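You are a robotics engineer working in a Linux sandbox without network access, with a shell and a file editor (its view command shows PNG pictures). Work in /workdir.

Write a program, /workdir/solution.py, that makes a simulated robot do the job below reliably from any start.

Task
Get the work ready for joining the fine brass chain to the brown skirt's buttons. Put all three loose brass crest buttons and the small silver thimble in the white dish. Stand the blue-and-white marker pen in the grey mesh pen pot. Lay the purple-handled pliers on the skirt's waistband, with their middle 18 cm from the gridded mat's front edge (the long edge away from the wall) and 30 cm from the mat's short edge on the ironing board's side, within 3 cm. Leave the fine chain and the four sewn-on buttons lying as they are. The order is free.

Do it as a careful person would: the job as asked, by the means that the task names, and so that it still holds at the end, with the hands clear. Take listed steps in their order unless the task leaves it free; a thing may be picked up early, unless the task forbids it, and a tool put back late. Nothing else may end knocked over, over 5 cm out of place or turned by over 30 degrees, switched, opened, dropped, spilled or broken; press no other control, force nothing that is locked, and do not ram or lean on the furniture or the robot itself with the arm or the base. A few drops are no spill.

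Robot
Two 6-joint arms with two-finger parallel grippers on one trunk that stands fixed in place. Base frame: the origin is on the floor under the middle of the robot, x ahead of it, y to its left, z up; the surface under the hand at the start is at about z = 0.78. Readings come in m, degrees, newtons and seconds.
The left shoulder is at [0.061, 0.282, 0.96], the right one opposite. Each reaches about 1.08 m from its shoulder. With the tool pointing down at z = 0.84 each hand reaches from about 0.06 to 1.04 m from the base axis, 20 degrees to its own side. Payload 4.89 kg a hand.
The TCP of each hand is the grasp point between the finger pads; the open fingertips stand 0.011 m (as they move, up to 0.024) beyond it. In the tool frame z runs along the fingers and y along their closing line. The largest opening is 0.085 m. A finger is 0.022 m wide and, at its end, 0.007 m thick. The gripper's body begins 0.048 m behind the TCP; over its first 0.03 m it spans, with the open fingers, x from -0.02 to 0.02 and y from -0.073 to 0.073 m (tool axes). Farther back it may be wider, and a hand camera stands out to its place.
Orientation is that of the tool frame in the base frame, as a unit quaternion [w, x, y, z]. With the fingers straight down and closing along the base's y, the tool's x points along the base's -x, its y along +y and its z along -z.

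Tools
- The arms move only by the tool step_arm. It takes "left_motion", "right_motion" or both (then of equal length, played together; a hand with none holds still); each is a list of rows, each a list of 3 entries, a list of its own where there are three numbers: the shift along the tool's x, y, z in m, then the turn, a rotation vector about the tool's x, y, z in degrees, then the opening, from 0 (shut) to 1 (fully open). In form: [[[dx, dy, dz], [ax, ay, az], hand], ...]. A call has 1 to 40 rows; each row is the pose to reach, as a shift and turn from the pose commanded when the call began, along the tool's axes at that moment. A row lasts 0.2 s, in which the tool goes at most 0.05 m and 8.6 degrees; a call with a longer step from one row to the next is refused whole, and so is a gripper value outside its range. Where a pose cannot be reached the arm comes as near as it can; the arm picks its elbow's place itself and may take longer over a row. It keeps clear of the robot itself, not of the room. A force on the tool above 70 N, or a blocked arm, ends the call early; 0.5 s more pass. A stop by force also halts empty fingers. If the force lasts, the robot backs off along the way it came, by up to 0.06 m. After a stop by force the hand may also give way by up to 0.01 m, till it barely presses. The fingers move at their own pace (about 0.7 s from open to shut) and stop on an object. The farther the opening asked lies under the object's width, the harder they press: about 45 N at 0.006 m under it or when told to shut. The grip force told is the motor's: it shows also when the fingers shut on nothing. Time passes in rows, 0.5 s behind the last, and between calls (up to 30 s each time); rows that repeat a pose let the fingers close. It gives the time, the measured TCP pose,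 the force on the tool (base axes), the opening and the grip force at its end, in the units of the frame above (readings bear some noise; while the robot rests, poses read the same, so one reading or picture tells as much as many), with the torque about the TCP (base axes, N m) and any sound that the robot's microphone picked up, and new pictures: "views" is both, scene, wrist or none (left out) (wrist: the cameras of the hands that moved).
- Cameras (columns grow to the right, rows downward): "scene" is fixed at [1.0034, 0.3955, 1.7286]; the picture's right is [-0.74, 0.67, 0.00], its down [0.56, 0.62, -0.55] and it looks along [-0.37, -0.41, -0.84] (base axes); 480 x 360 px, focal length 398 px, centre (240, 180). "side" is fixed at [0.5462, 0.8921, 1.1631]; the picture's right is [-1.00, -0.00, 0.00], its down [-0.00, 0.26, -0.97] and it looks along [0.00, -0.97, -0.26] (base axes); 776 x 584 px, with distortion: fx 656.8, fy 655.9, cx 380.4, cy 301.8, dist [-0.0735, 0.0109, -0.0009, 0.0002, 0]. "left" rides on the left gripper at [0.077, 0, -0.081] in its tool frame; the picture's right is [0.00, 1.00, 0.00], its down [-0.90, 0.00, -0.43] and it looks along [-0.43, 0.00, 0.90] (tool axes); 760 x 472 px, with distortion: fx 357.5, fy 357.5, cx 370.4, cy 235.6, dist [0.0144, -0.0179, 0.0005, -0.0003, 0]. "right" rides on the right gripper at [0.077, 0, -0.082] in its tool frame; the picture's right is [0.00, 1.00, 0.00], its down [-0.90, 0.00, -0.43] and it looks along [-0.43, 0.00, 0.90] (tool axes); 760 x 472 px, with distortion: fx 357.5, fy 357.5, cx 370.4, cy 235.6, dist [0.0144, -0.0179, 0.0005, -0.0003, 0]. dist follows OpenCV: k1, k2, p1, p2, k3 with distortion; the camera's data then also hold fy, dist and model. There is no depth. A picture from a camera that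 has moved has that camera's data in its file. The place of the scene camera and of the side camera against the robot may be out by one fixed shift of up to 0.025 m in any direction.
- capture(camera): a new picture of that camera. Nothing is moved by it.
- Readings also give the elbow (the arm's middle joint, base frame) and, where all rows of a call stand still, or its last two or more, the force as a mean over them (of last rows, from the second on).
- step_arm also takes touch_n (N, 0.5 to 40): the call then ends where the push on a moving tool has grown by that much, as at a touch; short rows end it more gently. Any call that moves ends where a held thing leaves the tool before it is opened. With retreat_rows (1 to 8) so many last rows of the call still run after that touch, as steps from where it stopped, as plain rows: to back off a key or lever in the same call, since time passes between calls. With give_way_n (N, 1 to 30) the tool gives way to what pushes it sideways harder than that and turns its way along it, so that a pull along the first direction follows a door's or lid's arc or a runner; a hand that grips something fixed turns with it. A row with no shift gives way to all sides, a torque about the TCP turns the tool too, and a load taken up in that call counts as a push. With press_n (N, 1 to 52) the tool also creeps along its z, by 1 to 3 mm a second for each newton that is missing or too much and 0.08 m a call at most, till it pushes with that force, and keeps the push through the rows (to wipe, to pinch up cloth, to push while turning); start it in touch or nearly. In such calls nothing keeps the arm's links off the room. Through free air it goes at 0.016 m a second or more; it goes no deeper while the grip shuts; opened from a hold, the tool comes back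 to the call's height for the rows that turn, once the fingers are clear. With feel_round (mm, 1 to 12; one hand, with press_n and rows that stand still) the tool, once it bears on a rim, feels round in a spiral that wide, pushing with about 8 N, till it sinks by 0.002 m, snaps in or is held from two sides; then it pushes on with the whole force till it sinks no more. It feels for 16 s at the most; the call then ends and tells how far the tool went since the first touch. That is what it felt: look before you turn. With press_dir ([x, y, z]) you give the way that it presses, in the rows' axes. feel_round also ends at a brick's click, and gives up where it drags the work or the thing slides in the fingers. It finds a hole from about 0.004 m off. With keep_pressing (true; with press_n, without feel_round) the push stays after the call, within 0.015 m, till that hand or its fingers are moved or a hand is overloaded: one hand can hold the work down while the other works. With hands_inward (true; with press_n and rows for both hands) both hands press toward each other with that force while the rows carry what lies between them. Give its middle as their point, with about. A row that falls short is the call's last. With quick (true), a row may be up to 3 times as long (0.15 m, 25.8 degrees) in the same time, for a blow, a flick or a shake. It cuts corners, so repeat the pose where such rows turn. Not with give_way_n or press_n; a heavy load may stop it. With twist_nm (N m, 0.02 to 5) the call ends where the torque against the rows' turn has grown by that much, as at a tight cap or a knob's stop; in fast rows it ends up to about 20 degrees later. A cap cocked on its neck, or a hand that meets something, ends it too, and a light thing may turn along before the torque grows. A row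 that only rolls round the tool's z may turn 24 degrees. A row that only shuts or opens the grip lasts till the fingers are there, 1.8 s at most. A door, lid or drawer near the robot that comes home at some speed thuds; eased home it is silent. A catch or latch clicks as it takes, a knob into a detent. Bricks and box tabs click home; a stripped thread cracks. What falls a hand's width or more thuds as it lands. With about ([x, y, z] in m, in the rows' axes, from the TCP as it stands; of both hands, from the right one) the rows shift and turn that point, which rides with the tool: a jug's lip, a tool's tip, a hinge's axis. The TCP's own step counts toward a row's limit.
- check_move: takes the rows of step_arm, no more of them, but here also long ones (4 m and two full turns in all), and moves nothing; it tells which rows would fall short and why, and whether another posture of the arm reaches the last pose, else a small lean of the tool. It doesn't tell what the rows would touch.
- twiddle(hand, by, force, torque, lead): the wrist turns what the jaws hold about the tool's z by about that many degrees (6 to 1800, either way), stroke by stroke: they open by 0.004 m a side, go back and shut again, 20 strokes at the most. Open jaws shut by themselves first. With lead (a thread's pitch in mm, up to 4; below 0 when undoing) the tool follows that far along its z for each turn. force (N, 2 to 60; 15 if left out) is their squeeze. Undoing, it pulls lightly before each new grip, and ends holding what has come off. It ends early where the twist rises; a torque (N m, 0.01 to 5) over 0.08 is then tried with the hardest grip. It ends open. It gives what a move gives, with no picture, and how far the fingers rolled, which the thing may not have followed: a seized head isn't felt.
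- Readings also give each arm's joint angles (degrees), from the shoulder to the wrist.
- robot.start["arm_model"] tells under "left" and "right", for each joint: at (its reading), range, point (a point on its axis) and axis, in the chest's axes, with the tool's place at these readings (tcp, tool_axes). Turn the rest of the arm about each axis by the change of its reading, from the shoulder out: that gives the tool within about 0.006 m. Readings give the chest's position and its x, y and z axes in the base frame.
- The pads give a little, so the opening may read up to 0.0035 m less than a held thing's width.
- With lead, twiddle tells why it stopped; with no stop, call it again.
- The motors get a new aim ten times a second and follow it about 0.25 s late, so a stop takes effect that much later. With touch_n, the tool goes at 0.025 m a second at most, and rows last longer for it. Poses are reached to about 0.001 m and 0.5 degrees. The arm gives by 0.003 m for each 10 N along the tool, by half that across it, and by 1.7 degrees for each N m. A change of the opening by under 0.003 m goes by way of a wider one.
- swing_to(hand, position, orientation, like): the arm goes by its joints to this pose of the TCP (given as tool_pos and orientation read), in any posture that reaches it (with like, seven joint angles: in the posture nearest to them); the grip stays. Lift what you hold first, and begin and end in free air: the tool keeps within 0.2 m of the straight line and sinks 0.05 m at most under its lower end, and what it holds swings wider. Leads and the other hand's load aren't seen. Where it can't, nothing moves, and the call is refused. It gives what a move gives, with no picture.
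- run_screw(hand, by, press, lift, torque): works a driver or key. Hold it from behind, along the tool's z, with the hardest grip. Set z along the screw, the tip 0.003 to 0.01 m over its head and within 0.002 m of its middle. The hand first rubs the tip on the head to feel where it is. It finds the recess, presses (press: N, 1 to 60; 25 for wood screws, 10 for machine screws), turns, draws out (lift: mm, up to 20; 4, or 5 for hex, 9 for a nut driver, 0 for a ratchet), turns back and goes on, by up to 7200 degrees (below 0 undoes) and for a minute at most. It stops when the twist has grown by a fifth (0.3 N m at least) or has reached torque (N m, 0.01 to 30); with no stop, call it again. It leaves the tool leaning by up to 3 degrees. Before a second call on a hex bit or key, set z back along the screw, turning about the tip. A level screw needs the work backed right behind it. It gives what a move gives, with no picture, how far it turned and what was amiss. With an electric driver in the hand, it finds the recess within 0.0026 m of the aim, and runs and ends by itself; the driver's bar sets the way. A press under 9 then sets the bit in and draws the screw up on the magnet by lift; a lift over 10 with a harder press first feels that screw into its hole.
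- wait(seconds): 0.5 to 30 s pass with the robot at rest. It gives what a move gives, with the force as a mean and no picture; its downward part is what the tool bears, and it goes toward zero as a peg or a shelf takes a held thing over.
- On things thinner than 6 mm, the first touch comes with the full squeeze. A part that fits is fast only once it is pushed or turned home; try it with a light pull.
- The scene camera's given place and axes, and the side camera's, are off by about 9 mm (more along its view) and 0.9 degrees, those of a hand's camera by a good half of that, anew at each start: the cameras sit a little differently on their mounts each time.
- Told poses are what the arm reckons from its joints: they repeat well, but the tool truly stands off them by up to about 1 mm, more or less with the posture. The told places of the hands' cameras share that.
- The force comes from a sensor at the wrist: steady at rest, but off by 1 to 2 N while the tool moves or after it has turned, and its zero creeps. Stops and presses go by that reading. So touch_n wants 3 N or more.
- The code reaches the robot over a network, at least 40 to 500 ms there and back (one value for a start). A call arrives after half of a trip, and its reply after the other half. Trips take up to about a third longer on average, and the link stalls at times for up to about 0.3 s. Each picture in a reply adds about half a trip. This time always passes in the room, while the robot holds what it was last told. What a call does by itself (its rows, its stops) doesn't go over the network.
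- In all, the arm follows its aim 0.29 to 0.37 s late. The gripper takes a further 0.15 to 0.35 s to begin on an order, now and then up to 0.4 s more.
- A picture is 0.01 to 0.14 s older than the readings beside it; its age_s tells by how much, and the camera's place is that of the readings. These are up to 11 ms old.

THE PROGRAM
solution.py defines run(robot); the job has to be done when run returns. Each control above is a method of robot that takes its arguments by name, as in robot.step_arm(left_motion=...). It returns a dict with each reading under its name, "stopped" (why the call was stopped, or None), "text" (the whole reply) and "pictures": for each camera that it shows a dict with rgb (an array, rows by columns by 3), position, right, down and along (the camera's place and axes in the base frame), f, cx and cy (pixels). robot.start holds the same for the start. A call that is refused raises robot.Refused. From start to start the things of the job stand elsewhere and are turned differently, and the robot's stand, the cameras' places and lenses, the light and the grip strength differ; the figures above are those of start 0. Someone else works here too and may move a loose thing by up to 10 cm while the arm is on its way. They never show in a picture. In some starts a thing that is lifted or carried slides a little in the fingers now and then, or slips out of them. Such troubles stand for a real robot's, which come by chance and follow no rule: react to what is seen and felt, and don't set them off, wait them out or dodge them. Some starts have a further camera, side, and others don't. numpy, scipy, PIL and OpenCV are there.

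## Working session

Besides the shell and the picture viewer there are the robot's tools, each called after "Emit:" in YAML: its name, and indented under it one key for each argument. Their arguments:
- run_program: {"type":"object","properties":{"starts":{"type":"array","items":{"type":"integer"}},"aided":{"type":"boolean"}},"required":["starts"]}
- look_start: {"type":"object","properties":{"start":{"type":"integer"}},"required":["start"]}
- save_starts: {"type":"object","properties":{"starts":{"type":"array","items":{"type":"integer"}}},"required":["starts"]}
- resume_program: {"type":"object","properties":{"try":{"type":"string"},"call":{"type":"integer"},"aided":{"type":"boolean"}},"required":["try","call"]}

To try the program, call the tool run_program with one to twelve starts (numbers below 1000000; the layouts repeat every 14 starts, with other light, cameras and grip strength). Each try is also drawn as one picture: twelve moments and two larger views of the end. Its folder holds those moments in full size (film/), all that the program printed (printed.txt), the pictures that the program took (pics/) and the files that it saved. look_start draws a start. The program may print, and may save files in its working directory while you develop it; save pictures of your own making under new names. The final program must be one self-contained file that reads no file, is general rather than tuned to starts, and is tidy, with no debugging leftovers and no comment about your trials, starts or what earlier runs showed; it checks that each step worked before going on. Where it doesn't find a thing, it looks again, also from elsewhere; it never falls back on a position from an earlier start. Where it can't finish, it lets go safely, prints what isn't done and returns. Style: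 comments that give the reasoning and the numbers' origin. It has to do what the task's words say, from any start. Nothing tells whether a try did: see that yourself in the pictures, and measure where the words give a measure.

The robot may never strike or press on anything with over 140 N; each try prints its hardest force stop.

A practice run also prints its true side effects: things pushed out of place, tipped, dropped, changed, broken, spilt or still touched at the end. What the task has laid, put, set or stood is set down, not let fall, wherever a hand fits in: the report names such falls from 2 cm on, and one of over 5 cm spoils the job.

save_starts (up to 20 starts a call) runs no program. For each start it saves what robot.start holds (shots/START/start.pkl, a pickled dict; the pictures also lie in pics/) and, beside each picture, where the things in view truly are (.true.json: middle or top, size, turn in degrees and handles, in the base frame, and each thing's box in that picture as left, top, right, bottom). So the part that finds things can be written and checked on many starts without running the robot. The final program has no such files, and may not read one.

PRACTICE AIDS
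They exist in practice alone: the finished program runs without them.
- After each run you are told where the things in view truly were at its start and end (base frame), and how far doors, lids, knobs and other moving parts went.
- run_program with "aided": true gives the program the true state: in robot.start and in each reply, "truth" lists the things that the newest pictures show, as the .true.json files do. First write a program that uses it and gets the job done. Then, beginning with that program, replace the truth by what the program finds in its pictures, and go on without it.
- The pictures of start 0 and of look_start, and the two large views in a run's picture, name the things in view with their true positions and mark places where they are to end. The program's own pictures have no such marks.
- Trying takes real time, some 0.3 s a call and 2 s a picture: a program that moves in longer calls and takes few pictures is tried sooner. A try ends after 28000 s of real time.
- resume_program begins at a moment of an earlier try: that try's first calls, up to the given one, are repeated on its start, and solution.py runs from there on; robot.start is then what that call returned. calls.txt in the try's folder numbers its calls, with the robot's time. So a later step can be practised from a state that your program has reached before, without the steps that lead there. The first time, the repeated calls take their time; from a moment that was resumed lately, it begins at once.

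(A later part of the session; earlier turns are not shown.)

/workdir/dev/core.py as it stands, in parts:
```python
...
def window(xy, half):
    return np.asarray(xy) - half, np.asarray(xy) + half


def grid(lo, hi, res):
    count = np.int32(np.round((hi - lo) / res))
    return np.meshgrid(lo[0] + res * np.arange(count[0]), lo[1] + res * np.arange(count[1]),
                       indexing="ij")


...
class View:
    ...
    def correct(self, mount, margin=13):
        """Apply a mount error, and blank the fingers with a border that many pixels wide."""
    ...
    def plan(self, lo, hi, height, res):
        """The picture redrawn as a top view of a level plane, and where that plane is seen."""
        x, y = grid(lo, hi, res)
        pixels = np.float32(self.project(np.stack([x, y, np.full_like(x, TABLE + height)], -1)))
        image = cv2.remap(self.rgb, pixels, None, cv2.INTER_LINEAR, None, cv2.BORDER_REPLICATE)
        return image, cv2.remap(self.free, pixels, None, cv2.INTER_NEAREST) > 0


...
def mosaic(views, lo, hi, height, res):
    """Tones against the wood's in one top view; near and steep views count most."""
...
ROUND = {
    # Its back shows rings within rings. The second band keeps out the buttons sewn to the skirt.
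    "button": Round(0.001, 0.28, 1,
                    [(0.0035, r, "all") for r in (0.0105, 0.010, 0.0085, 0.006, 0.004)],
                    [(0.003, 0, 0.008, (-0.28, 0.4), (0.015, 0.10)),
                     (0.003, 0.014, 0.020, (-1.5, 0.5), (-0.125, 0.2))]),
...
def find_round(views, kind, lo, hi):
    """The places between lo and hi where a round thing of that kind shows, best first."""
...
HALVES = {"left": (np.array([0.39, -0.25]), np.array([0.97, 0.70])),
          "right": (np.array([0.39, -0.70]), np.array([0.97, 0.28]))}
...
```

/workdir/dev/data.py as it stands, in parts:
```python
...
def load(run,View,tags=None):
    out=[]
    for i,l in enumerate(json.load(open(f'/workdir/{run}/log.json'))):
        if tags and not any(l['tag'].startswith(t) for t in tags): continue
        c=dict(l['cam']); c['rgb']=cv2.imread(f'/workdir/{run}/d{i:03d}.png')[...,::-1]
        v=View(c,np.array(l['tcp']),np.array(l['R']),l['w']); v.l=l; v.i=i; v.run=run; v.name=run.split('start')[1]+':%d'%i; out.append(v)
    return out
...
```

Emit:
run_program:
  starts: [50,51,52,53,54,55,56,57,58,59,60,61]
  aided: true

```text
start 50: the program ran to its end; ended at 420 s after 259 calls; force stops 0; side effects: none; picture: runs/028_start50/film.png
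truly, at the start (base frame, m): spare crest button middle [0.78, 0.3, 0.785], turned -70.0 degrees; white dish middle [0.647, 0.176, 0.79], turned 6.0 degrees; spare crest button middle [0.765, 0.26, 0.785], turned 40.0 degrees; spare crest button middle [0.835, 0.31, 0.785], turned -150.0 degrees; thimble middle [0.682, 0.537, 0.791], turned 14.0 degrees; fabric marker middle [0.633, -0.285, 0.789], turned -172.0 degrees; pen pot middle [0.486, -0.101, 0.829], turned 96.0 degrees; chain-nose pliers middle [0.605, -0.018, 0.784], turned 0.0 degrees; gathered skirt middle [0.992, -0.105, 0.786], its own corners [[0.848, 0.048, 0.789], [0.864, -0.261, 0.788], [1.247, -0.377, 0.783], [1.24, 0.156, 0.783]], 100% lying open; fine brass chain middle [0.918, -0.038, 0.788]; chain-nose pliers grip middle [0.603, 0.003, 0.783], turned to 17.0 degrees (shut 17.0, open 0.0)
truly, at the end (base frame, m): spare crest button middle [0.646, 0.193, 0.787], turned -70.0 degrees; white dish middle [0.647, 0.176, 0.79], turned 6.0 degrees; spare crest button middle [0.646, 0.16, 0.787], turned 40.0 degrees; spare crest button middle [0.628, 0.176, 0.787], turned -150.0 degrees; thimble middle [0.662, 0.177, 0.795], turned 12.0 degrees; fabric marker middle [0.504, -0.099, 0.851], turned -169.0 degrees; pen pot middle [0.486, -0.101, 0.829], turned 96.0 degrees; chain-nose pliers middle [0.901, -0.25, 0.788], turned -79.0 degrees; gathered skirt middle [0.992, -0.105, 0.786], its own corners [[0.848, 0.048, 0.789], [0.864, -0.262, 0.786], [1.247, -0.377, 0.783], [1.24, 0.156, 0.783]], 100% lying open; fine brass chain middle [0.918, -0.038, 0.788]
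truly, parts that move: chain-nose pliers grip turns from 17 (shut) to 0 (open) degrees: 17 at the start, 3.4 to 17.3 on the way, 17.3 at the end; ring side turns from 0 (shut) to -30 (open) degrees: -0 at the start, -0 to -0 on the way, -0 at the end; ring side turns from 0 (shut) to -30 (open) degrees: 0 at the start, 0 to 0 on the way, 0 at the end; ring side turns from 0 (shut) to -30 (open) degrees: 0 at the start, 0 to 0 on the way, 0 at the end; ring side turns from 0 (shut) to -30 (open) degrees: 0 at the start, 0 to 0 on the way, 0 at the end; ring side turns from 0 (shut) to -30 (open) degrees: 0 at the start, 0 to 0 on the way, 0 at the end; ring side turns from 0 (shut) to -30 (open) degrees: 0 at the start, 0 to 0 on the way, 0 at the end; ring side turns from 0 (shut) to -30 (open) degrees: -0 at the start, -0 to -0 on the way, -0 at the end
All done and checked.
ALL ALL g+ dis+ g- g+ dis+ g+ dis+ BUT?+ g+ dis+ THI?+ g+ pli+ PLI?+ g+ STOP(stopped in row 13 (rig) drop mar- back near g+ mar+ MAR?+ MAR?+ PLI?+ THI?+ BUT?+ t=420

start 51: the program ran to its end; ended at 390 s after 242 calls; force stops 0; side effects: none; picture: runs/028_start51/film.png
truly, at the start (base frame, m): spare crest button middle [0.78, 0.25, 0.785], turned -70.0 degrees; white dish middle [0.508, 0.321, 0.79], turned -100.0 degrees; spare crest button middle [0.765, 0.21, 0.785], turned 40.0 degrees; spare crest button middle [0.835, 0.26, 0.785], turned -150.0 degrees; thimble middle [0.57, 0.436, 0.791], turned -6.0 degrees; fabric marker middle [0.609, -0.101, 0.789], turned 13.0 degrees; pen pot middle [0.586, -0.281, 0.829], turned 10.0 degrees; chain-nose pliers middle [0.599, 0.016, 0.784], turned 0.0 degrees; gathered skirt middle [0.992, -0.155, 0.786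], its own corners [[0.848, -0.002, 0.789], [0.864, -0.311, 0.788], [1.247, -0.427, 0.783], [1.24, 0.106, 0.783]], 100% lying open; fine brass chain middle [0.918, -0.088, 0.788]; chain-nose pliers grip middle [0.597, 0.037, 0.783], turned to 17.0 degrees (shut 17.0, open 0.0)
truly, at the end (base frame, m): spare crest button middle [0.507, 0.307, 0.787], turned -69.0 degrees; white dish middle [0.508, 0.321, 0.79], turned -100.0 degrees; spare crest button middle [0.506, 0.337, 0.787], turned 39.0 degrees; spare crest button middle [0.523, 0.321, 0.787], turned -149.0 degrees; thimble middle [0.49, 0.323, 0.795], turned -7.0 degrees; fabric marker middle [0.607, -0.282, 0.851], turned -2.0 degrees; pen pot middle [0.586, -0.281, 0.829], turned 10.0 degrees; chain-nose pliers middle [0.901, -0.298, 0.788], turned -79.0 degrees; gathered skirt middle [0.992, -0.155, 0.786], its own corners [[0.848, -0.002, 0.789], [0.864, -0.312, 0.786], [1.247, -0.427, 0.783], [1.24, 0.106, 0.783]], 100% lying open; fine brass chain middle [0.918, -0.088, 0.788]
truly, parts that move: chain-nose pliers grip turns from 17 (shut) to 0 (open) degrees: 17 at the start, -0 to 17.3 on the way, 17.3 at the end; ring side turns from 0 (shut) to -30 (open) degrees: -0 at the start, -0 to -0 on the way, -0 at the end
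All done and checked.
ALL ALL g+ dis+ g+ dis+ g+ dis+ BUT?+ g+ dis+ THI?+ g+ pli+ PLI?+ g+ STOP(stopped in row 9 (righ) drop mar- back near g+ mar+ MAR?+ MAR?+ PLI?+ THI?+ BUT?+ t=390

start 52: the program ran to its end; ended at 370 s after 219 calls; force stops 0; side effects: none; picture: runs/028_start52/film.png
truly, at the start (base frame, m): spare crest button middle [0.73, 0.25, 0.785], turned -70.0 degrees; white dish middle [0.519, 0.124, 0.79], turned 80.0 degrees; spare crest button middle [0.715, 0.21, 0.785], turned 40.0 degrees; spare crest button middle [0.785, 0.26, 0.785], turned -150.0 degrees; thimble middle [0.563, 0.281, 0.791], turned -158.0 degrees; fabric marker middle [0.626, -0.185, 0.789], turned -104.0 degrees; pen pot middle [0.436, -0.18, 0.829], turned -3.0 degrees; chain-nose pliers middle [0.571, -0.085, 0.784], turned 0.0 degrees; gathered skirt middle [0.942, -0.155, 0.786], its own corners [[0.798, -0.002, 0.789], [0.814, -0.312, 0.788], [1.197, -0.427, 0.783], [1.19, 0.105, 0.783]], 100% lying open; fine brass chain middle [0.868, -0.088, 0.788]; chain-nose pliers grip middle [0.569, -0.064, 0.783], turned to 17.0 degrees (shut 17.0, open 0.0); sewn crest button middle [0.827, -0.205, 0.787], turned -93.0 degrees; thread spool middle [0.87, 0.405, 0.801], turned -90.0 degrees; sewn crest button middle [0.82, -0.111, 0.786], turned -89.0 degrees; sewn crest button middle [0.861, -0.204, 0.786], turned -97.0 degrees
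truly, at the end (base frame, m): spare crest button middle [0.5, 0.125, 0.787], turned -70.0 degrees; white dish middle [0.519, 0.124, 0.79], turned 80.0 degrees; spare crest button middle [0.518, 0.14, 0.787], turned 41.0 degrees; spare crest button middle [0.518, 0.107, 0.787], turned -150.0 degrees; thimble middle [0.535, 0.124, 0.795], turned -156.0 degrees; fabric marker middle [0.455, -0.182, 0.851], turned -2.0 degrees; pen pot middle [0.436, -0.18, 0.829], turned -3.0 degrees; chain-nose pliers middle [0.851, -0.301, 0.788], turned -79.0 degrees; gathered skirt middle [0.942, -0.155, 0.786], its own corners [[0.798, -0.002, 0.789], [0.814, -0.312, 0.786], [1.197, -0.427, 0.783], [1.19, 0.105, 0.783]], 100% lying open; fine brass chain middle [0.868, -0.088, 0.788]
truly, parts that move: chain-nose pliers grip turns from 17 (shut) to 0 (open) degrees: 17 at the start, 8.3 to 17.7 on the way, 17.7 at the end; ring side turns from 0 (shut) to -30 (open) degrees: -0 at the start, -0 to -0 on the way, -0 at the end
All done and checked.
ALL ALL g+ dis+ g+ dis+ g+ dis+ BUT?+ g+ dis+ THI?+ g+ pli+ PLI?+ g+ mar+ MAR?+ MAR?+ PLI?+ THI?+ BUT?+ t=370

start 53: the program ran to its end; ended at 501 s after 282 calls; force stops 0; side effects: none; picture: runs/028_start53/film.png
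truly, at the start (base frame, m): spare crest button middle [0.73, 0.2, 0.785], turned -70.0 degrees; white dish middle [0.543, 0.063, 0.79], turned -41.0 degrees; spare crest button middle [0.715, 0.16, 0.785], turned 40.0 degrees; spare crest button middle [0.785, 0.21, 0.785], turned -150.0 degrees; thimble middle [0.624, 0.184, 0.791], turned -34.0 degrees; fabric marker middle [0.598, -0.26, 0.789], turned 129.0 degrees; pen pot middle [0.616, -0.534, 0.829], turned -30.0 degrees; chain-nose pliers middle [0.62, -0.151, 0.784], turned 0.0 degrees; gathered skirt middle [0.942, -0.205, 0.786], its own corners [[0.798, -0.052, 0.789], [0.814, -0.362, 0.788], [1.197, -0.477, 0.783], [1.19, 0.055, 0.783]], 100% lying open; fine brass chain middle [0.868, -0.138, 0.788]; chain-nose pliers grip middle [0.618, -0.13, 0.783], turned to 17.0 degrees (shut 17.0, open 0.0)
truly, at the end (base frame, m): spare crest button middle [0.541, 0.079, 0.787], turned -68.0 degrees; white dish middle [0.543, 0.063, 0.79], turned -41.0 degrees; spare crest button middle [0.715, 0.16, 0.785], turned 40.0 degrees; spare crest button middle [0.543, 0.045, 0.787], turned -150.0 degrees; thimble middle [0.559, 0.062, 0.795], turned -32.0 degrees; fabric marker middle [0.637, -0.536, 0.852], turned 1.0 degrees; pen pot middle [0.616, -0.534, 0.829], turned -30.0 degrees; chain-nose pliers middle [0.854, -0.349, 0.788], turned -83.0 degrees; gathered skirt middle [0.942, -0.205, 0.786], its own corners [[0.798, -0.052, 0.789], [0.814, -0.362, 0.786], [1.197, -0.477, 0.783], [1.19, 0.055, 0.783]], 100% lying open; fine brass chain middle [0.868, -0.138, 0.788]
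truly, parts that move: chain-nose pliers grip turns from 17 (shut) to 0 (open) degrees: 17 at the start, -0 to 17 on the way, 16.3 at the end; ring side turns from 0 (shut) to -30 (open) degrees: 0 at the start, 0 to 0 on the way, 0 at the end
Not done, or not seen to be done: all three loose buttons in the dish
ALL ALL g+ dis+ g+ dis+ BUT?- ALL BUT?- ALL BUT?- g+ dis+ THI?+ g+ pli+ PLI?+ g+ mar+ MAR?+ MAR?+ PLI?+ THI?+ BUT?- ALL BUT?- ALL BUT?- t=501

start 54: the program ran to its end; ended at 763 s after 464 calls; force stops 0; side effects: none; picture: runs/028_start54/film.png
truly, at the start (base frame, m): spare crest button middle [0.73, 0.2, 0.785], turned -70.0 degrees; white dish middle [0.59, 0.092, 0.79], turned 21.0 degrees; spare crest button middle [0.715, 0.16, 0.785], turned 40.0 degrees; spare crest button middle [0.785, 0.21, 0.785], turned -150.0 degrees; thimble middle [0.531, 0.375, 0.791], turned 169.0 degrees; fabric marker middle [0.481, -0.229, 0.789], turned 13.0 degrees; pen pot middle [0.548, -0.496, 0.829], turned 68.0 degrees; chain-nose pliers middle [0.59, -0.103, 0.784], turned 0.0 degrees; gathered skirt middle [0.942, -0.205, 0.786], its own corners [[0.798, -0.052, 0.789], [0.814, -0.362, 0.788], [1.197, -0.477, 0.783], [1.19, 0.055, 0.783]], 100% lying open; fine brass chain middle [0.868, -0.138, 0.788]
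truly, at the end (base frame, m): spare crest button middle [0.588, 0.109, 0.787], turned -71.0 degrees; white dish middle [0.59, 0.092, 0.79], turned 21.0 degrees; spare crest button middle [0.589, 0.076, 0.787], turned 49.0 degrees; spare crest button middle [0.603, 0.092, 0.787], turned -149.0 degrees; thimble middle [0.573, 0.094, 0.795], turned 170.0 degrees; fabric marker middle [0.521, -0.424, 0.788], turned 1.0 degrees; pen pot middle [0.548, -0.496, 0.829], turned 68.0 degrees; chain-nose pliers middle [0.85, -0.35, 0.788], turned -81.0 degrees; gathered skirt middle [0.942, -0.205, 0.786], its own corners [[0.798, -0.052, 0.789], [0.814, -0.362, 0.786], [1.197, -0.477, 0.783], [1.19, 0.055, 0.783]], 100% lying open; fine brass chain middle [0.868, -0.138, 0.788]
truly, parts that move: chain-nose pliers grip turns from 17 (shut) to 0 (open) degrees: 17 at the start, -0 to 17.5 on the way, 17.5 at the end; ring side turns from 0 (shut) to -30 (open) degrees: -0 at the start, -0 to -0 on the way, -0 at the end; ring side turns from 0 (shut) to -30 (open) degrees: 0 at the start, 0 to 0 on the way, 0 at the end; ring side turns from 0 (shut) to -30 (open) degrees: -0 at the start, -0 to -0 on the way, -0 at the end; ring side turns from 0 (shut) to -30 (open) degrees: 0 at the start, 0 to 0 on the way, 0 at the end; ring side turns from 0 (shut) to -30 (open) degrees: -0 at the start, -0 to -0 on the way, -0 at the end; ring side turns from 0 (shut) to -30 (open) degrees: 0 at the start, 0 to 0 on the way, 0 at the end; ring side turns from 0 (shut) to -30 (open) degrees: 0 at the start, 0 to 0 on the way, 0 at the end
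Not done, or not seen to be done: the marker in the pen pot
ALL ALL STOP(stopped in row 1 (left) g- g+ dis+ g+ dis+ g+ dis+ BUT?+ g+ dis+ THI?+ g+ STOP(stopped in row 8 (righ) drop pli- back near g+ pli+ PLI?+ g+ drop mar- back near !marker near near near near near near near near near near near near near near near near near near near PLI?+ THI?+ BUT?+ t=763

start 55: the program ran to its end; ended at 379 s after 219 calls; force stops 0; side effects: none; picture: runs/028_start55/film.png
truly, at the start (base frame, m): spare crest button middle [0.78, 0.3, 0.785], turned -70.0 degrees; white dish middle [0.603, 0.15, 0.79], turned 139.0 degrees; spare crest button middle [0.765, 0.26, 0.785], turned 40.0 degrees; spare crest button middle [0.835, 0.31, 0.785], turned -150.0 degrees; thimble middle [0.476, 0.35, 0.791], turned 102.0 degrees; fabric marker middle [0.576, -0.128, 0.789], turned -4.0 degrees; pen pot middle [0.546, -0.216, 0.829], turned -37.0 degrees; chain-nose pliers middle [0.584, 0.003, 0.784], turned 0.0 degrees; gathered skirt middle [0.992, -0.105, 0.786], its own corners [[0.848, 0.048, 0.789], [0.864, -0.262, 0.788], [1.247, -0.377, 0.783], [1.24, 0.155, 0.783]], 100% lying open; fine brass chain middle [0.918, -0.038, 0.788]; chain-nose pliers grip middle [0.582, 0.024, 0.783], turned to 17.0 degrees (shut 17.0, open 0.0); thread spool middle [0.92, 0.455, 0.801], turned -90.0 degrees; marking chalk middle [0.973, 0.283, 0.786], turned -70.0 degrees; sewn crest button middle [0.877, -0.155, 0.787], turned -93.0 degrees
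truly, at the end (base frame, m): spare crest button middle [0.602, 0.167, 0.787], turned -69.0 degrees; white dish middle [0.603, 0.15, 0.79], turned 139.0 degrees; spare crest button middle [0.586, 0.15, 0.787], turned 40.0 degrees; spare crest button middle [0.602, 0.132, 0.787], turned -151.0 degrees; thimble middle [0.62, 0.151, 0.795], turned 101.0 degrees; fabric marker middle [0.566, -0.219, 0.851], turned -2.0 degrees; pen pot middle [0.546, -0.216, 0.829], turned -37.0 degrees; chain-nose pliers middle [0.902, -0.249, 0.788], turned -80.0 degrees; gathered skirt middle [0.992, -0.105, 0.786], its own corners [[0.848, 0.048, 0.789], [0.864, -0.262, 0.786], [1.247, -0.377, 0.783], [1.24, 0.155, 0.783]], 100% lying open; fine brass chain middle [0.918, -0.038, 0.788]
truly, parts that move: chain-nose pliers grip turns from 17 (shut) to 0 (open) degrees: 17 at the start, -0 to 17 on the way, 16.2 at the end; ring side turns from 0 (shut) to -30 (open) degrees: 0 at the start, 0 to 0 on the way, 0 at the end; ring side turns from 0 (shut) to -30 (open) degrees: -0 at the start, -0 to -0 on the way, -0 at the end; ring side turns from 0 (shut) to -30 (open) degrees: 0 at the start, 0 to 0 on the way, 0 at the end; ring side turns from 0 (shut) to -30 (open) degrees: -0 at the start, -0 to -0 on the way, -0 at the end; ring side turns from 0 (shut) to -30 (open) degrees: 0 at the start, 0 to 0 on the way, 0 at the end
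All done and checked.
ALL ALL g+ dis+ g+ dis+ g+ dis+ BUT?+ g+ dis+ THI?+ g+ pli+ PLI?+ g+ mar+ MAR?+ MAR?+ SHORT PLI?+ THI?+ BUT?+ t=379

start 56: the program ran to its end; ended at 442 s after 243 calls; force stops 0; side effects: none; picture: runs/028_start56/film.png
truly, at the start (base frame, m): spare crest button middle [0.78, 0.25, 0.785], turned -70.0 degrees; white dish middle [0.584, 0.264, 0.79], turned -29.0 degrees; spare crest button middle [0.765, 0.21, 0.785], turned 40.0 degrees; spare crest button middle [0.835, 0.26, 0.785], turned -150.0 degrees; thimble middle [0.462, 0.194, 0.791], turned 130.0 degrees; fabric marker middle [0.515, -0.025, 0.789], turned -100.0 degrees; pen pot middle [0.643, -0.245, 0.829], turned -22.0 degrees; chain-nose pliers middle [0.665, -0.095, 0.784], turned 0.0 degrees; gathered skirt middle [0.992, -0.155, 0.786], its own corners [[0.848, -0.002, 0.789], [0.864, -0.311, 0.788], [1.247, -0.427, 0.783], [1.24, 0.106, 0.783]], 100% lying open; fine brass chain middle [0.918, -0.088, 0.788]
truly, at the end (base frame, m): spare crest button middle [0.582, 0.248, 0.787], turned -67.0 degrees; white dish middle [0.584, 0.264, 0.79], turned -29.0 degrees; spare crest button middle [0.583, 0.279, 0.787], turned 38.0 degrees; spare crest button middle [0.598, 0.264, 0.787], turned -151.0 degrees; thimble middle [0.567, 0.265, 0.795], turned 133.0 degrees; fabric marker middle [0.662, -0.247, 0.851], turned 3.0 degrees; pen pot middle [0.643, -0.245, 0.829], turned -22.0 degrees; chain-nose pliers middle [0.901, -0.299, 0.788], turned -81.0 degrees; gathered skirt middle [0.992, -0.155, 0.786], its own corners [[0.848, -0.002, 0.789], [0.864, -0.312, 0.786], [1.247, -0.427, 0.783], [1.24, 0.106, 0.783]], 100% lying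 open; fine brass chain middle [0.918, -0.088, 0.788]
truly, parts that move: chain-nose pliers grip turns from 17 (shut) to 0 (open) degrees: 17 at the start, 3.8 to 17 on the way, 16.2 at the end; ring side turns from 0 (shut) to -30 (open) degrees: -0 at the start, -0 to -0 on the way, -0 at the end
All done and checked.
ALL ALL g+ dis+ g+ dis+ g+ dis+ BUT?+ g+ dis+ THI?+ g+ pli+ PLI?+ g+ STOP(stopped in row 11 (rig) drop mar- back near g+ mar+ MAR?+ MAR?+ PLI?+ THI?+ BUT?+ t=442

start 57: the program ran to its end; ended at 421 s after 234 calls; force stops 0; side effects: none; picture: runs/028_start57/film.png
truly, at the start (base frame, m): spare crest button middle [0.78, 0.3, 0.785], turned -70.0 degrees; white dish middle [0.503, 0.199, 0.79], turned -10.0 degrees; spare crest button middle [0.765, 0.26, 0.785], turned 40.0 degrees; spare crest button middle [0.835, 0.31, 0.785], turned -150.0 degrees; thimble middle [0.652, 0.219, 0.791], turned -45.0 degrees; fabric marker middle [0.52, -0.059, 0.789], turned 54.0 degrees; pen pot middle [0.62, -0.459, 0.829], turned -53.0 degrees; chain-nose pliers middle [0.662, 0.099, 0.784], turned 0.0 degrees; gathered skirt middle [0.992, -0.105, 0.786], its own corners [[0.848, 0.048, 0.789], [0.864, -0.261, 0.788], [1.247, -0.377, 0.783], [1.24, 0.156, 0.783]], 100% lying open; fine brass chain middle [0.918, -0.038, 0.788]; chain-nose pliers grip middle [0.66, 0.12, 0.783], turned to 17.0 degrees (shut 17.0, open 0.0)
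truly, at the end (base frame, m): spare crest button middle [0.501, 0.183, 0.787], turned -66.0 degrees; white dish middle [0.503, 0.199, 0.79], turned -10.0 degrees; spare crest button middle [0.503, 0.215, 0.787], turned 40.0 degrees; spare crest button middle [0.518, 0.199, 0.787], turned -151.0 degrees; thimble middle [0.486, 0.2, 0.795], turned -100.0 degrees; fabric marker middle [0.639, -0.463, 0.851], turned 0.0 degrees; pen pot middle [0.62, -0.459, 0.829], turned -53.0 degrees; chain-nose pliers middle [0.902, -0.249, 0.788], turned -80.0 degrees; gathered skirt middle [0.992, -0.105, 0.786], its own corners [[0.848, 0.048, 0.789], [0.864, -0.262, 0.786], [1.247, -0.377, 0.783], [1.24, 0.156, 0.783]], 100% lying open; fine brass chain middle [0.918, -0.038, 0.788]
truly, parts that move: chain-nose pliers grip turns from 17 (shut) to 0 (open) degrees: 17 at the start, -0 to 17 on the way, 16.5 at the end; ring side turns from 0 (shut) to -30 (open) degrees: 0 at the start, 0 to 0 on the way, 0 at the end; ring side turns from 0 (shut) to -30 (open) degrees: -0 at the start, -0 to -0 on the way, -0 at the end; ring side turns from 0 (shut) to -30 (open) degrees: 0 at the start, 0 to 0 on the way, 0 at the end; ring side turns from 0 (shut) to -30 (open) degrees: 0 at the start, 0 to 0 on the way, 0 at the end
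All done and checked.
ALL ALL g+ dis+ g+ dis+ g+ dis+ BUT?+ !thimble near g+ dis+ THI?+ g+ pli+ PLI?+ g+ mar+ MAR?+ MAR?+ PLI?+ THI?+ BUT?+ t=421

start 58: the program ran to its end; ended at 374 s after 234 calls; force stops 0; side effects: none; picture: runs/028_start58/film.png
truly, at the start (base frame, m): spare crest button middle [0.78, 0.25, 0.785], turned -70.0 degrees; white dish middle [0.513, 0.36, 0.79], turned -97.0 degrees; spare crest button middle [0.765, 0.21, 0.785], turned 40.0 degrees; spare crest button middle [0.835, 0.26, 0.785], turned -150.0 degrees; thimble middle [0.529, 0.531, 0.791], turned 100.0 degrees; fabric marker middle [0.57, -0.13, 0.789], turned 161.0 degrees; pen pot middle [0.621, -0.417, 0.829], turned 144.0 degrees; chain-nose pliers middle [0.62, 0.073, 0.784], turned 0.0 degrees; gathered skirt middle [0.992, -0.155, 0.786], its own corners [[0.848, -0.002, 0.789], [0.864, -0.312, 0.788], [1.247, -0.427, 0.783], [1.24, 0.105, 0.783]], 100% lying open; fine brass chain middle [0.918, -0.088, 0.788]; chain-nose pliers grip middle [0.618, 0.094, 0.783], turned to 17.0 degrees (shut 17.0, open 0.0); sewn crest button middle [0.877, -0.205, 0.787], turned -93.0 degrees; sewn crest button middle [0.87, -0.111, 0.786], turned -89.0 degrees; sewn crest button middle [0.911, -0.204, 0.786], turned -97.0 degrees; sewn crest button middle [0.905, -0.11, 0.786], turned -58.0 degrees
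truly, at the end (base frame, m): spare crest button middle [0.511, 0.377, 0.787], turned -69.0 degrees; white dish middle [0.513, 0.36, 0.79], turned -97.0 degrees; spare crest button middle [0.512, 0.343, 0.787], turned 40.0 degrees; spare crest button middle [0.529, 0.359, 0.787], turned -148.0 degrees; thimble middle [0.499, 0.361, 0.795], turned 98.0 degrees; fabric marker middle [0.64, -0.421, 0.851], turned -3.0 degrees; pen pot middle [0.621, -0.417, 0.829], turned 144.0 degrees; chain-nose pliers middle [0.9, -0.298, 0.788], turned -79.0 degrees; gathered skirt middle [0.992, -0.155, 0.786], its own corners [[0.848, -0.002, 0.789], [0.864, -0.312, 0.786], [1.247, -0.427, 0.783], [1.24, 0.105, 0.783]], 100% lying open; fine brass chain middle [0.918, -0.088, 0.788]
truly, parts that move: chain-nose pliers grip turns from 17 (shut) to 0 (open) degrees: 17 at the start, 1.4 to 17 on the way, 16.2 at the end; ring side turns from 0 (shut) to -30 (open) degrees: -0 at the start, -0 to -0 on the way, -0 at the end
All done and checked.
ALL ALL g+ dis+ g+ dis+ STOP(stopped in row 1 (left) g+ dis+ BUT?+ g+ dis+ THI?+ g+ pli+ PLI?+ !marker near g+ mar+ MAR?+ MAR?+ PLI?+ THI?+ BUT?+ t=374

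start 59: the program ran to its end; ended at 363 s after 220 calls; force stops 0; side effects: none; picture: runs/028_start59/film.png
truly, at the start (base frame, m): spare crest button middle [0.78, 0.3, 0.785], turned -70.0 degrees; white dish middle [0.554, 0.273, 0.79], turned -140.0 degrees; spare crest button middle [0.765, 0.26, 0.785], turned 40.0 degrees; spare crest button middle [0.835, 0.31, 0.785], turned -150.0 degrees; thimble middle [0.688, 0.483, 0.791], turned 101.0 degrees; fabric marker middle [0.579, -0.11, 0.789], turned 170.0 degrees; pen pot middle [0.512, -0.369, 0.829], turned -10.0 degrees; chain-nose pliers middle [0.628, -0.002, 0.784], turned 0.0 degrees; gathered skirt middle [0.992, -0.105, 0.786], its own corners [[0.848, 0.048, 0.789], [0.864, -0.262, 0.788], [1.247, -0.377, 0.783], [1.24, 0.155, 0.783]], 100% lying open; fine brass chain middle [0.918, -0.038, 0.788]; chain-nose pliers grip middle [0.626, 0.019, 0.783], turned to 17.0 degrees (shut 17.0, open 0.0)
truly, at the end (base frame, m): spare crest button middle [0.553, 0.258, 0.787], turned -69.0 degrees; white dish middle [0.554, 0.273, 0.79], turned -140.0 degrees; spare crest button middle [0.553, 0.289, 0.787], turned 39.0 degrees; spare crest button middle [0.536, 0.272, 0.787], turned -151.0 degrees; thimble middle [0.57, 0.273, 0.795], turned 100.0 degrees; fabric marker middle [0.531, -0.371, 0.851], turned 0.0 degrees; pen pot middle [0.512, -0.369, 0.829], turned -10.0 degrees; chain-nose pliers middle [0.901, -0.249, 0.788], turned -82.0 degrees; gathered skirt middle [0.992, -0.105, 0.786], its own corners [[0.848, 0.048, 0.789], [0.864, -0.262, 0.786], [1.247, -0.377, 0.783], [1.24, 0.155, 0.783]], 100% lying open; fine brass chain middle [0.918, -0.038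, 0.788]
truly, parts that move: chain-nose pliers grip turns from 17 (shut) to 0 (open) degrees: 17 at the start, 0 to 17 on the way, 16.4 at the end; ring side turns from 0 (shut) to -30 (open) degrees: 0 at the start, 0 to 0 on the way, 0 at the end; ring side turns from 0 (shut) to -30 (open) degrees: -0 at the start, -0 to -0 on the way, -0 at the end; ring side turns from 0 (shut) to -30 (open) degrees: 0 at the start, 0 to 0 on the way, 0 at the end; ring side turns from 0 (shut) to -30 (open) degrees: 0 at the start, 0 to 0 on the way, 0 at the end; ring side turns from 0 (shut) to -30 (open) degrees: 0 at the start, 0 to 0 on the way, 0 at the end
All done and checked.
ALL ALL g+ dis+ g+ dis+ STOP(stopped in row 1 (left) g+ dis+ BUT?+ g+ dis+ THI?+ g+ pli+ PLI?+ g+ mar+ MAR?+ MAR?+ PLI?+ THI?+ BUT?+ t=363

start 60: the program ran to its end; ended at 363 s after 218 calls; force stops 0; side effects: none; picture: runs/028_start60/film.png
truly, at the start (base frame, m): spare crest button middle [0.78, 0.25, 0.785], turned -70.0 degrees; white dish middle [0.62, 0.301, 0.79], turned 178.0 degrees; spare crest button middle [0.765, 0.21, 0.785], turned 40.0 degrees; spare crest button middle [0.835, 0.26, 0.785], turned -150.0 degrees; thimble middle [0.594, 0.074, 0.791], turned -11.0 degrees; fabric marker middle [0.542, -0.274, 0.789], turned -67.0 degrees; pen pot middle [0.647, -0.32, 0.829], turned -101.0 degrees; chain-nose pliers middle [0.636, -0.055, 0.784], turned 0.0 degrees; gathered skirt middle [0.992, -0.155, 0.786], its own corners [[0.848, -0.002, 0.789], [0.864, -0.312, 0.788], [1.247, -0.427, 0.783], [1.24, 0.105, 0.783]], 100% lying open; fine brass chain middle [0.918, -0.088, 0.788]; chain-nose pliers grip middle [0.634, -0.034, 0.783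], turned to 17.0 degrees (shut 17.0, open 0.0)
truly, at the end (base frame, m): spare crest button middle [0.619, 0.285, 0.787], turned -68.0 degrees; white dish middle [0.62, 0.301, 0.79], turned 178.0 degrees; spare crest button middle [0.619, 0.318, 0.787], turned 40.0 degrees; spare crest button middle [0.635, 0.3, 0.787], turned -150.0 degrees; thimble middle [0.603, 0.301, 0.795], turned -10.0 degrees; fabric marker middle [0.667, -0.323, 0.851], turned 179.0 degrees; pen pot middle [0.647, -0.32, 0.829], turned -101.0 degrees; chain-nose pliers middle [0.902, -0.3, 0.788], turned -80.0 degrees; gathered skirt middle [0.992, -0.155, 0.786], its own corners [[0.848, -0.002, 0.789], [0.864, -0.312, 0.786], [1.247, -0.427, 0.783], [1.24, 0.105, 0.783]], 100% lying open; fine brass chain middle [0.918, -0.088, 0.788]
truly, parts that move: chain-nose pliers grip turns from 17 (shut) to 0 (open) degrees: 17 at the start, -0 to 17 on the way, 16.1 at the end; ring side turns from 0 (shut) to -30 (open) degrees: 0 at the start, 0 to 0 on the way, 0 at the end; ring side turns from 0 (shut) to -30 (open) degrees: -0 at the start, -0 to -0 on the way, -0 at the end
All done and checked.
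ALL ALL g+ dis+ g+ dis+ g+ dis+ BUT?+ g+ dis+ THI?+ g+ pli+ PLI?+ g+ mar+ MAR?+ MAR?+ PLI?+ THI?+ BUT?+ t=363

start 61: the program ran to its end; ended at 411 s after 228 calls; force stops 0; side effects: none; picture: runs/028_start61/film.png
truly, at the start (base frame, m): spare crest button middle [0.78, 0.25, 0.785], turned -70.0 degrees; white dish middle [0.51, 0.066, 0.79], turned 90.0 degrees; spare crest button middle [0.765, 0.21, 0.785], turned 40.0 degrees; spare crest button middle [0.835, 0.26, 0.785], turned -150.0 degrees; thimble middle [0.69, 0.234, 0.791], turned -143.0 degrees; fabric marker middle [0.688, -0.112, 0.789], turned 85.0 degrees; pen pot middle [0.611, -0.237, 0.829], turned -84.0 degrees; chain-nose pliers middle [0.656, 0.004, 0.784], turned 0.0 degrees; gathered skirt middle [0.992, -0.155, 0.786], its own corners [[0.848, -0.002, 0.789], [0.864, -0.312, 0.788], [1.247, -0.427, 0.783], [1.24, 0.105, 0.783]], 100% lying open; fine brass chain middle [0.918, -0.088, 0.788]; chain-nose pliers grip middle [0.654, 0.025, 0.783], turned to 17.0 degrees (shut 17.0, open 0.0)
truly, at the end (base frame, m): spare crest button middle [0.51, 0.051, 0.787], turned -69.0 degrees; white dish middle [0.51, 0.066, 0.79], turned 90.0 degrees; spare crest button middle [0.525, 0.066, 0.787], turned 39.0 degrees; spare crest button middle [0.508, 0.082, 0.787], turned -149.0 degrees; thimble middle [0.492, 0.067, 0.795], turned -142.0 degrees; fabric marker middle [0.632, -0.241, 0.851], turned 22.0 degrees; pen pot middle [0.612, -0.237, 0.829], turned -84.0 degrees; chain-nose pliers middle [0.9, -0.302, 0.788], turned -78.0 degrees; gathered skirt middle [0.992, -0.155, 0.786], its own corners [[0.848, -0.002, 0.789], [0.864, -0.312, 0.786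], [1.247, -0.427, 0.783], [1.24, 0.105, 0.783]], 100% lying open; fine brass chain middle [0.918, -0.088, 0.788]
truly, parts that move: chain-nose pliers grip turns from 17 (shut) to 0 (open) degrees: 17 at the start, 6.5 to 17.7 on the way, 17.7 at the end; ring side turns from 0 (shut) to -30 (open) degrees: 0 at the start, 0 to 0 on the way, 0 at the end; ring side turns from 0 (shut) to -30 (open) degrees: -0 at the start, -0 to -0 on the way, -0 at the end; ring side turns from 0 (shut) to -30 (open) degrees: -0 at the start, -0 to -0 on the way, -0 at the end
All done and checked.
ALL ALL g+ dis+ g+ dis+ g+ dis+ BUT?+ g+ dis+ THI?+ g+ pli+ PLI?+ g+ mar- back near MAR?+ MAR?+ PLI?+ THI?+ BUT?+ t=411
```

```bash
cd /workdir; grep -E "find button|note button" runs/028_start53/events.txt | cut -c1-220 | head -30; for s in 50 51 56 61; do echo == $s; awk '/take_marker/{f=1} f' runs/028_start$s/events.txt | grep -vE "find|note|approach" | cut -c1-170 | head -22; done
```

```text
  80.8    note button [v7 v8 v9 v10..] [ 0.39 -0.25] [0.97 0.7 ]
  80.8      find button v13 7 S(0.7321,0.1980,0|0.54)[2.1, -2.0] S(0.7871,0.2079,0|0.53)[2.1, -2.1]
 111.0      find button v14 1 S(0.7319,0.1986,0|0.51)[1.9, -1.4]
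 114.1      find button v15 1 S(0.7315,0.1977,0|0.63)[1.5, -2.3]
 140.6      find button v17 1 S(0.5409,0.0769,0|0.59)[-0.1, -2.1]
 147.2      find button v18 1 S(0.7866,0.2087,0|0.38)[1.6, -1.3]
 149.3      find button v19 1 S(0.7869,0.2096,0|0.48)[1.9, -0.4]
 175.9      find button v21 1 S(0.5428,0.0790,0|0.48)[1.8, -0.0]
 177.1      find button v22 1 S(0.5432,0.0782,0|0.52)[2.2, -0.8]
 208.7    note button [v23 v24 v25 v26..] [ 0.39 -0.25] [0.97 0.7 ]
 208.7      find button v29 7
 208.7    find button v29 7
 221.9      find button v30 1 S(0.5448,0.0431,0|0.61)[1.8, -1.9] S(0.5428,0.0784,0|0.46)[1.8, -0.6]
 253.5    note button [v31 v32 v33 v34..] [ 0.39 -0.25] [0.97 0.7 ]
 253.5      find button v37 7
 253.5    find button v37 7
 268.0      find button v38 1 S(0.5450,0.0432,0|0.58)[2.0, -1.8] S(0.5439,0.0780,0|0.47)[2.9, -1.0]
 295.1      find button v41 1 S(0.5447,0.0431,0|0.57)[1.7, -1.9] S(0.5427,0.0785,0|0.42)[1.7, -0.5]
 402.8      find button v49 1 S(0.5452,0.0432,0|0.61)[2.2, -1.8] S(0.5429,0.0784,0|0.43)[1.9, -0.6]
 404.0      find button v50 1 S(0.5445,0.0432,0|0.61)[1.5, -1.8] S(0.5425,0.0785,0|0.40)[1.5, -0.5]
 435.8    note button [v51 v52 v53 v54..] [ 0.39 -0.25] [0.97 0.7 ]
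 435.8      find button v57 7
 435.8    find button v57 7
 449.5      find button v58 1 S(0.5440,0.0435,0|0.58)[1.0, -1.5] S(0.5427,0.0785,0|0.46)[1.7, -0.5]
 481.3    note button [v59 v60 v61 v62..] [ 0.39 -0.25] [0.97 0.7 ]
 481.3      find button v65 7
 481.3    find button v65 7
 493.7      find button v66 1 S(0.5451,0.0435,0|0.57)[2.1, -1.5] S(0.5425,0.0785,0|0.46)[1.5, -0.5]
== 50
 314.1  take_marker r S(0.6330,-0.2840,-171|0.99) 0
 323.3    TRUE fabric marker [0.633, -0.285, 0.789] -172.0 0 rel=1
 323.3    take P(0.5812,-0.2927,0.8047,-171,30) 0.0028 [0] [0.012 0.026] arr
 326.8      touch P(0.5814,-0.2930,0.8052,-171,30)
 331.3     -> take True w=0.0199
 331.3   -> take_marker True 
 331.3  put_marker r marker
 334.6    STOP stopped in row 13 (right hand): the held thing left the tool; the commanded pose is now th P(0.5625,-0.2525,0.8286,-114,30)
 334.6    travel failed P(0.5261,-0.1716,1.0000,0,0) P(0.5625,-0.2525,0.8286,-114,30) w=0.0000
 334.6   -> put_marker False 
 334.6  put_back r
 334.6    release 0.02
 337.8     -> release None w=0.0199
 337.8   -> put_back None 
 337.8  search_near r marker [ 0.5593 -0.2612]
 350.3   -> search_near None 
 350.3  take_marker r S(0.6183,-0.2462,-145|0.97) 0
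 355.3    TRUE fabric marker [0.617, -0.248, 0.79] -146.0 54 rel=1
 355.3    take P(0.6618,-0.2154,0.8047,35,30) 0.0028 [0] [0.012 0.026] arr
 359.0      touch P(0.6616,-0.2156,0.8050,35,30)
 363.3     -> take True w=0.0167
 363.3   -> take_marker True 
== 51
 292.9  take_marker r S(0.6080,-0.0970,12|0.88) 0
 297.8    TRUE fabric marker [0.609, -0.101, 0.789] 13.0 0 rel=0
 297.8    take P(0.6591,-0.0855,0.8047,13,30) 0.0028 [0] [0.012 0.026] arr
 301.4      touch P(0.6585,-0.0855,0.8050,13,30)
 305.8     -> take True w=0.0200
 305.8   -> take_marker True 
 305.8  put_marker r marker
 308.8    STOP stopped in row 9 (right hand): the held thing left the tool; the commanded pose is now the P(0.6429,-0.2178,0.8285,7,30)
 308.8    MOVED fabric marker [0.608, -0.098, 0.809] -> [0.598, -0.177, 0.789] 4.0 18
 308.8    travel failed P(0.6264,-0.3507,1.0000,0,0) P(0.6429,-0.2178,0.8285,7,30) w=0.0000
 308.8   -> put_marker False 
 308.8  put_back r
 308.8    release 0.02
 312.5     -> release None w=0.0200
 312.5   -> put_back None 
 312.5  search_near r marker [ 0.6525 -0.2159]
 325.8   -> search_near None 
 325.8  take_marker r S(0.5975,-0.1729,3|0.82) 0
 331.4    TRUE fabric marker [0.598, -0.177, 0.789] 4.0 18 rel=0
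 331.4    take P(0.6499,-0.1690,0.8047,4,30) 0.0028 [0] [0.012 0.026] arr
 334.9      touch P(0.6500,-0.1691,0.8050,4,30)
 339.4     -> take True w=0.0200
== 56
 325.2  take_marker r S(0.5160,-0.0230,-99|0.88) 0
 332.7    TRUE fabric marker [0.515, -0.025, 0.789] -100.0 0 rel=1
 332.7    take P(0.5073,-0.0768,0.8047,-99,30) 0.0028 [0] [0.012 0.026] arr
 336.9      touch P(0.5077,-0.0771,0.8054,-99,30)
 341.9     -> take True w=0.0200
 341.9   -> take_marker True 
 341.9  put_marker r marker
 347.8    STOP stopped in row 11 (right hand): the held thing left the tool; the commanded pose is now th P(0.5430,-0.1241,0.9988,-79,29)
 347.8    MOVED fabric marker [0.532, -0.073, 0.81] -> [0.531, -0.071, 0.789] -80.0 0
 347.8    travel failed P(0.6839,-0.3149,1.0000,0,0) P(0.5430,-0.1241,0.9988,-79,29) w=0.0000
 347.8   -> put_marker False 
 347.8  put_back r
 347.8    release 0.02
 351.1     -> release None w=0.0200
 351.1   -> put_back None 
 351.1  search_near r marker [ 0.5452 -0.1338]
 363.7   -> search_near None 
 363.7  take_marker r S(0.5302,-0.0698,-80|0.93) 0
 373.4    TRUE fabric marker [0.531, -0.071, 0.789] -80.0 0 rel=1
 373.4    take P(0.5418,-0.1233,0.8047,-79,30) 0.0028 [0] [0.012 0.026] arr
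 377.7      touch P(0.5420,-0.1238,0.8055,-79,30)
 382.6     -> take True w=0.0200
== 61
 321.7  take_marker r S(0.6840,-0.1110,84|0.88) 0
 328.4    TRUE fabric marker [0.688, -0.112, 0.789] 85.0 0 rel=-1
 328.4    take P(0.6898,-0.0608,0.8047,84,30) 0.0028 [0] [0.012 0.026] arr
 332.4      touch P(0.6894,-0.0608,0.8049,84,30)
 337.1     -> take True w=0.0202
 337.1   -> take_marker True 
 337.1  put_marker r marker
 346.3    confirm pot v33
 346.3     -> confirm S(0.6100,-0.2383,0|0.78) 
 356.4    touch P(0.6173,-0.2377,0.9353,0,-48)
 356.4   -> put_marker False 
 356.4  put_back r
 356.4    release 0.02
 359.7     -> release None w=0.0202
 359.7   -> put_back None 
 359.7  search_near r marker [ 0.6024 -0.2377]
 374.6   -> search_near None 
 374.6  marker_done r
 380.2    confirm pot v37
 380.2     -> confirm S(0.6107,-0.2371,0|0.79) 
 380.2   -> marker_done True 
 380.2  marker_done r
```

```bash
cd /workdir; awk '/take_marker/{f=1} f' runs/028_start54/events.txt | cut -c1-200 | head -48; grep -n "travel failed" runs/028_start55/events.txt
```

```text
 371.0  take_marker r S(0.4780,-0.2250,12|0.90) 0
 371.0    approach r marker S(0.4780,-0.2250,12|0.90) [P(0.5323,-0.2135,0.8047,12,30) P(0.4237,-0.2365,0.8047,-168,30) P(0.4237,-0.2365,0.8047,192,30)] 0.04 0.04
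 376.9      find marker v38 1 S(0.4750,-0.2260,13|0.86)[-6.0, 3.0]
 376.9     -> approach [P(0.5323,-0.2135,0.8047,12,30) S(0.4750,-0.2260,13|0.86)] 
 376.9    TRUE fabric marker [0.481, -0.229, 0.789] 13.0 0 rel=0
 376.9    take P(0.5291,-0.2135,0.8047,13,30) 0.0028 [0] [0.012 0.026] arr
 381.1      touch P(0.5291,-0.2131,0.8049,13,30)
 386.4     -> take True w=0.0200
 386.4   -> take_marker True 
 386.4  put_marker r marker
 390.2    travel failed P(0.5862,-0.5650,1.0000,0,0) P(0.5546,-0.3715,0.8280,7,30) w=0.0000
 390.2   -> put_marker False 
 390.2  put_back r
 390.2    release 0.02
 393.4     -> release None w=0.0200
 393.4   -> put_back None 
 393.4  search_near r marker [ 0.5639 -0.3704]
 408.7    note marker [v39 v40 v41] [ 0.4139 -0.5204] [ 0.7139 -0.2204]
 408.7      find marker v41 3 S(0.4979,-0.3644,3|0.93)[-3.1, 3.6]
 408.7     -> note None [S(0.4979,-0.3644,3|0.93)]
 408.7   -> search_near None 
 408.7  take_marker r S(0.4979,-0.3644,3|0.93) 0
 408.7    approach r marker S(0.4979,-0.3644,3|0.93) [P(0.5533,-0.3615,0.8047,3,30) P(0.4425,-0.3673,0.8047,-177,30) P(0.4425,-0.3673,0.8047,183,30)] 0.04 0.04
 415.1      MOVED fabric marker [0.501, -0.368, 0.789] -> [0.521, -0.424, 0.788] 1.0 63
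 415.1      find marker v42 1
 415.1      search_near r marker [ 0.4979 -0.3644]
 430.7        note marker [v43 v44 v45] [ 0.3479 -0.5144] [ 0.6479 -0.2144]
 430.7          find marker v45 3 S(0.5199,-0.4204,0|0.97)[-1.1, 3.6]
 430.7         -> note None [S(0.5199,-0.4204,0|0.97)]
 430.7       -> search_near None 
 430.7     -> approach None 
 430.7   -> take_marker False 
 430.7  take_marker r S(0.5199,-0.4204,0|0.97) 1
 430.7    approach r marker S(0.5199,-0.4204,0|0.97) [P(0.5754,-0.4204,0.8047,0,30) P(0.4644,-0.4204,0.8047,-180,30) P(0.4644,-0.4204,0.8047,180,30)] 0.032 0.04
 430.7      search_near r marker [ 0.5199 -0.4204]
 447.3        note marker [v46 v47 v48] [ 0.3699 -0.5704] [ 0.6699 -0.2704]
 447.3          find marker v48 3 S(0.5199,-0.4204,0|0.94)[-1.1, 3.6]
 447.3         -> note None [S(0.5199,-0.4204,0|0.94)]
 447.3       -> search_near None 
 447.3     -> approach None 
 447.3   -> take_marker False 
 447.3  take_marker r S(0.5199,-0.4204,0|0.94) 2
 447.3    approach r marker S(0.5199,-0.4204,0|0.94) [P(0.5754,-0.4204,0.8047,0,30) P(0.4644,-0.4204,0.8047,-180,30) P(0.4644,-0.4204,0.8047,180,30)] 0.04 0.04
 447.3      search_near r marker [ 0.5199 -0.4204]
 463.7        note marker [v49 v50 v51] [ 0.3699 -0.5704] [ 0.6699 -0.2704]
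 463.7          find marker v51 3 S(0.5199,-0.4204,0|0.93)[-1.1, 3.6]
 463.7         -> note None [S(0.5199,-0.4204,0|0.93)]
 463.7       -> search_near None 
197: 355.6    travel failed P(0.9400,-0.2560,0.9600,0,0) P(0.9345,-0.2558,0.9661,-0,-0) w=0.0848
```

```bash
cd /workdir; cat > dev/t_b53.py <<'E'
import sys; sys.path[:0]=['dev','.']
import core; from core import *; from data import *
def prep(run):
    V=load(run,View)
    for side in ('left','right'):
        m=next(v for v in V if v.l['mount'] and v.l['side']==side)
        for v in V:
            if v.l['side']==side: v.correct(np.array(m.l['mount'])); v.wood=np.float32(m.l['wood'])
    return V
def band(views,xy,band):
    height,inner,outer,_,_=band; res=outer/12
    colour,seen=mosaic(views,*window(xy,outer),height,res); x,y=grid(*window((0,0),outer),res)
    inside=seen&(np.hypot(x,y)>=inner)&(np.hypot(x,y)<=outer); return colour[inside].mean(0)
if __name__=='__main__':
    V=prep('runs/028_start53'); g=V[7:14]; K=ROUND['button']; print(g[0].wood)
    rows=[]
    for c in ((.715,.16),(.73,.2),(.785,.21)):
        S=find_round(g,K._replace(bands=[],least=.1),*window(c,.012)); xy=S[0].xy
        print(c,S[0].score,xy,*[band(g,xy,b).round(3) for b in K.bands])
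        rows.append(np.hstack([v.plan(*window(c,.03),.003,.0003)[0][::-1,::-1] for v in g]))
    cv2.imwrite('v/a.png',np.vstack(rows)[...,::-1])
E
python dev/t_b53.py
```

```text
[0.50626993 0.0834713  5.105613  ]
(0.715, 0.16) 0.5352786 [0.71694911 0.15789612] [-0.238  0.007  0.177] [-0.507 -0.061  0.3  ]
(0.73, 0.2) 0.5404888 [0.73208003 0.19803878] [-0.204  0.018  0.112] [-0.504 -0.059  0.346]
(0.785, 0.21) 0.5343836 [0.78711504 0.20790462] [-0.069  0.046 -0.12 ] [-0.492 -0.057  0.294]
```

```bash
cd /workdir; nproc; cat > dev/mk_btn.py <<'E'
import sys; sys.path[:0]=['dev','.']
from t_b53 import *
from multiprocessing import Pool
def groups(V):
    i=0
    while i<len(V):
        t=V[i].l['tag']; n=7 if t.startswith('survey') else 3 if t.startswith(('tip_far','search_near')) else 1
        yield t,V[i:i+n]; i+=n
def work(run):
    cv2.setNumThreads(1)
    try: V=prep(run)
    except Exception as e:
        try:
            V=load(run,View); m=next(v for v in V if v.l['mount'] and v.l['side']=='left')
            for v in V: v.correct(np.array(m.l['mount'])); v.wood=np.float32(m.l['wood'])
        except Exception as e: print(run,e); return []
    out=[]; K=ROUND['button']; n7=0
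    for t,g in groups(V):
        if g[0].l['side']!='left': continue
        T=[x for v in g for x in v.l['truth']]
        if len(g)==7:
            n7+=1
            if n7>2: continue
            lo,hi=HALVES['left']
        elif len(g)==3: lo,hi=window(np.array(g[1].l['tcp'][:2])-[.03,0],.15)
        elif t.startswith('approach<take_button'): lo,hi=window(g[0].l['tcp'][:2],.016)
        else: continue
        for s in find_round(g,K._replace(bands=[],least=.18),lo,hi):
            near=min(T,key=lambda x:np.linalg.norm(s.xy-x['centre'][:2])) if T else None
            d=np.linalg.norm(s.xy-near['centre'][:2]) if T else 9
            indish=any(x['name']=='white dish' and np.linalg.norm(s.xy-x['centre'][:2])<.045 for x in T)
            try: out.append(dict(run=run,v=g[0].name,n=len(g),xy=s.xy,score=s.score,name=near['name'] if near else '',d=d,indish=indish,a=band(g,s.xy,K.bands[0]),b=band(g,s.xy,K.bands[1])))
            except Exception: pass
    return out
if __name__=='__main__':
    R=[r for r in sorted(glob.glob('runs/0[12]*_start*')) if os.path.exists(r+'/log.json') and r>='runs/015']
    print(len(R))
    with Pool(4) as p: O=sum(p.map(work,R,1),[])
    pickle.dump(O,open('/tmp/btn.pkl','wb')); print(len(O))
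E
time python dev/mk_btn.py 2>&1 | grep -v Warn | tail
```

```text
2
69
runs/020_start30 
runs/020_start31 
runs/020_start32 
runs/021_start30 
runs/021_start31 
runs/021_start32 
7975
real	4m48.641s
user	9m17.427s
sys	0m12.399s
```

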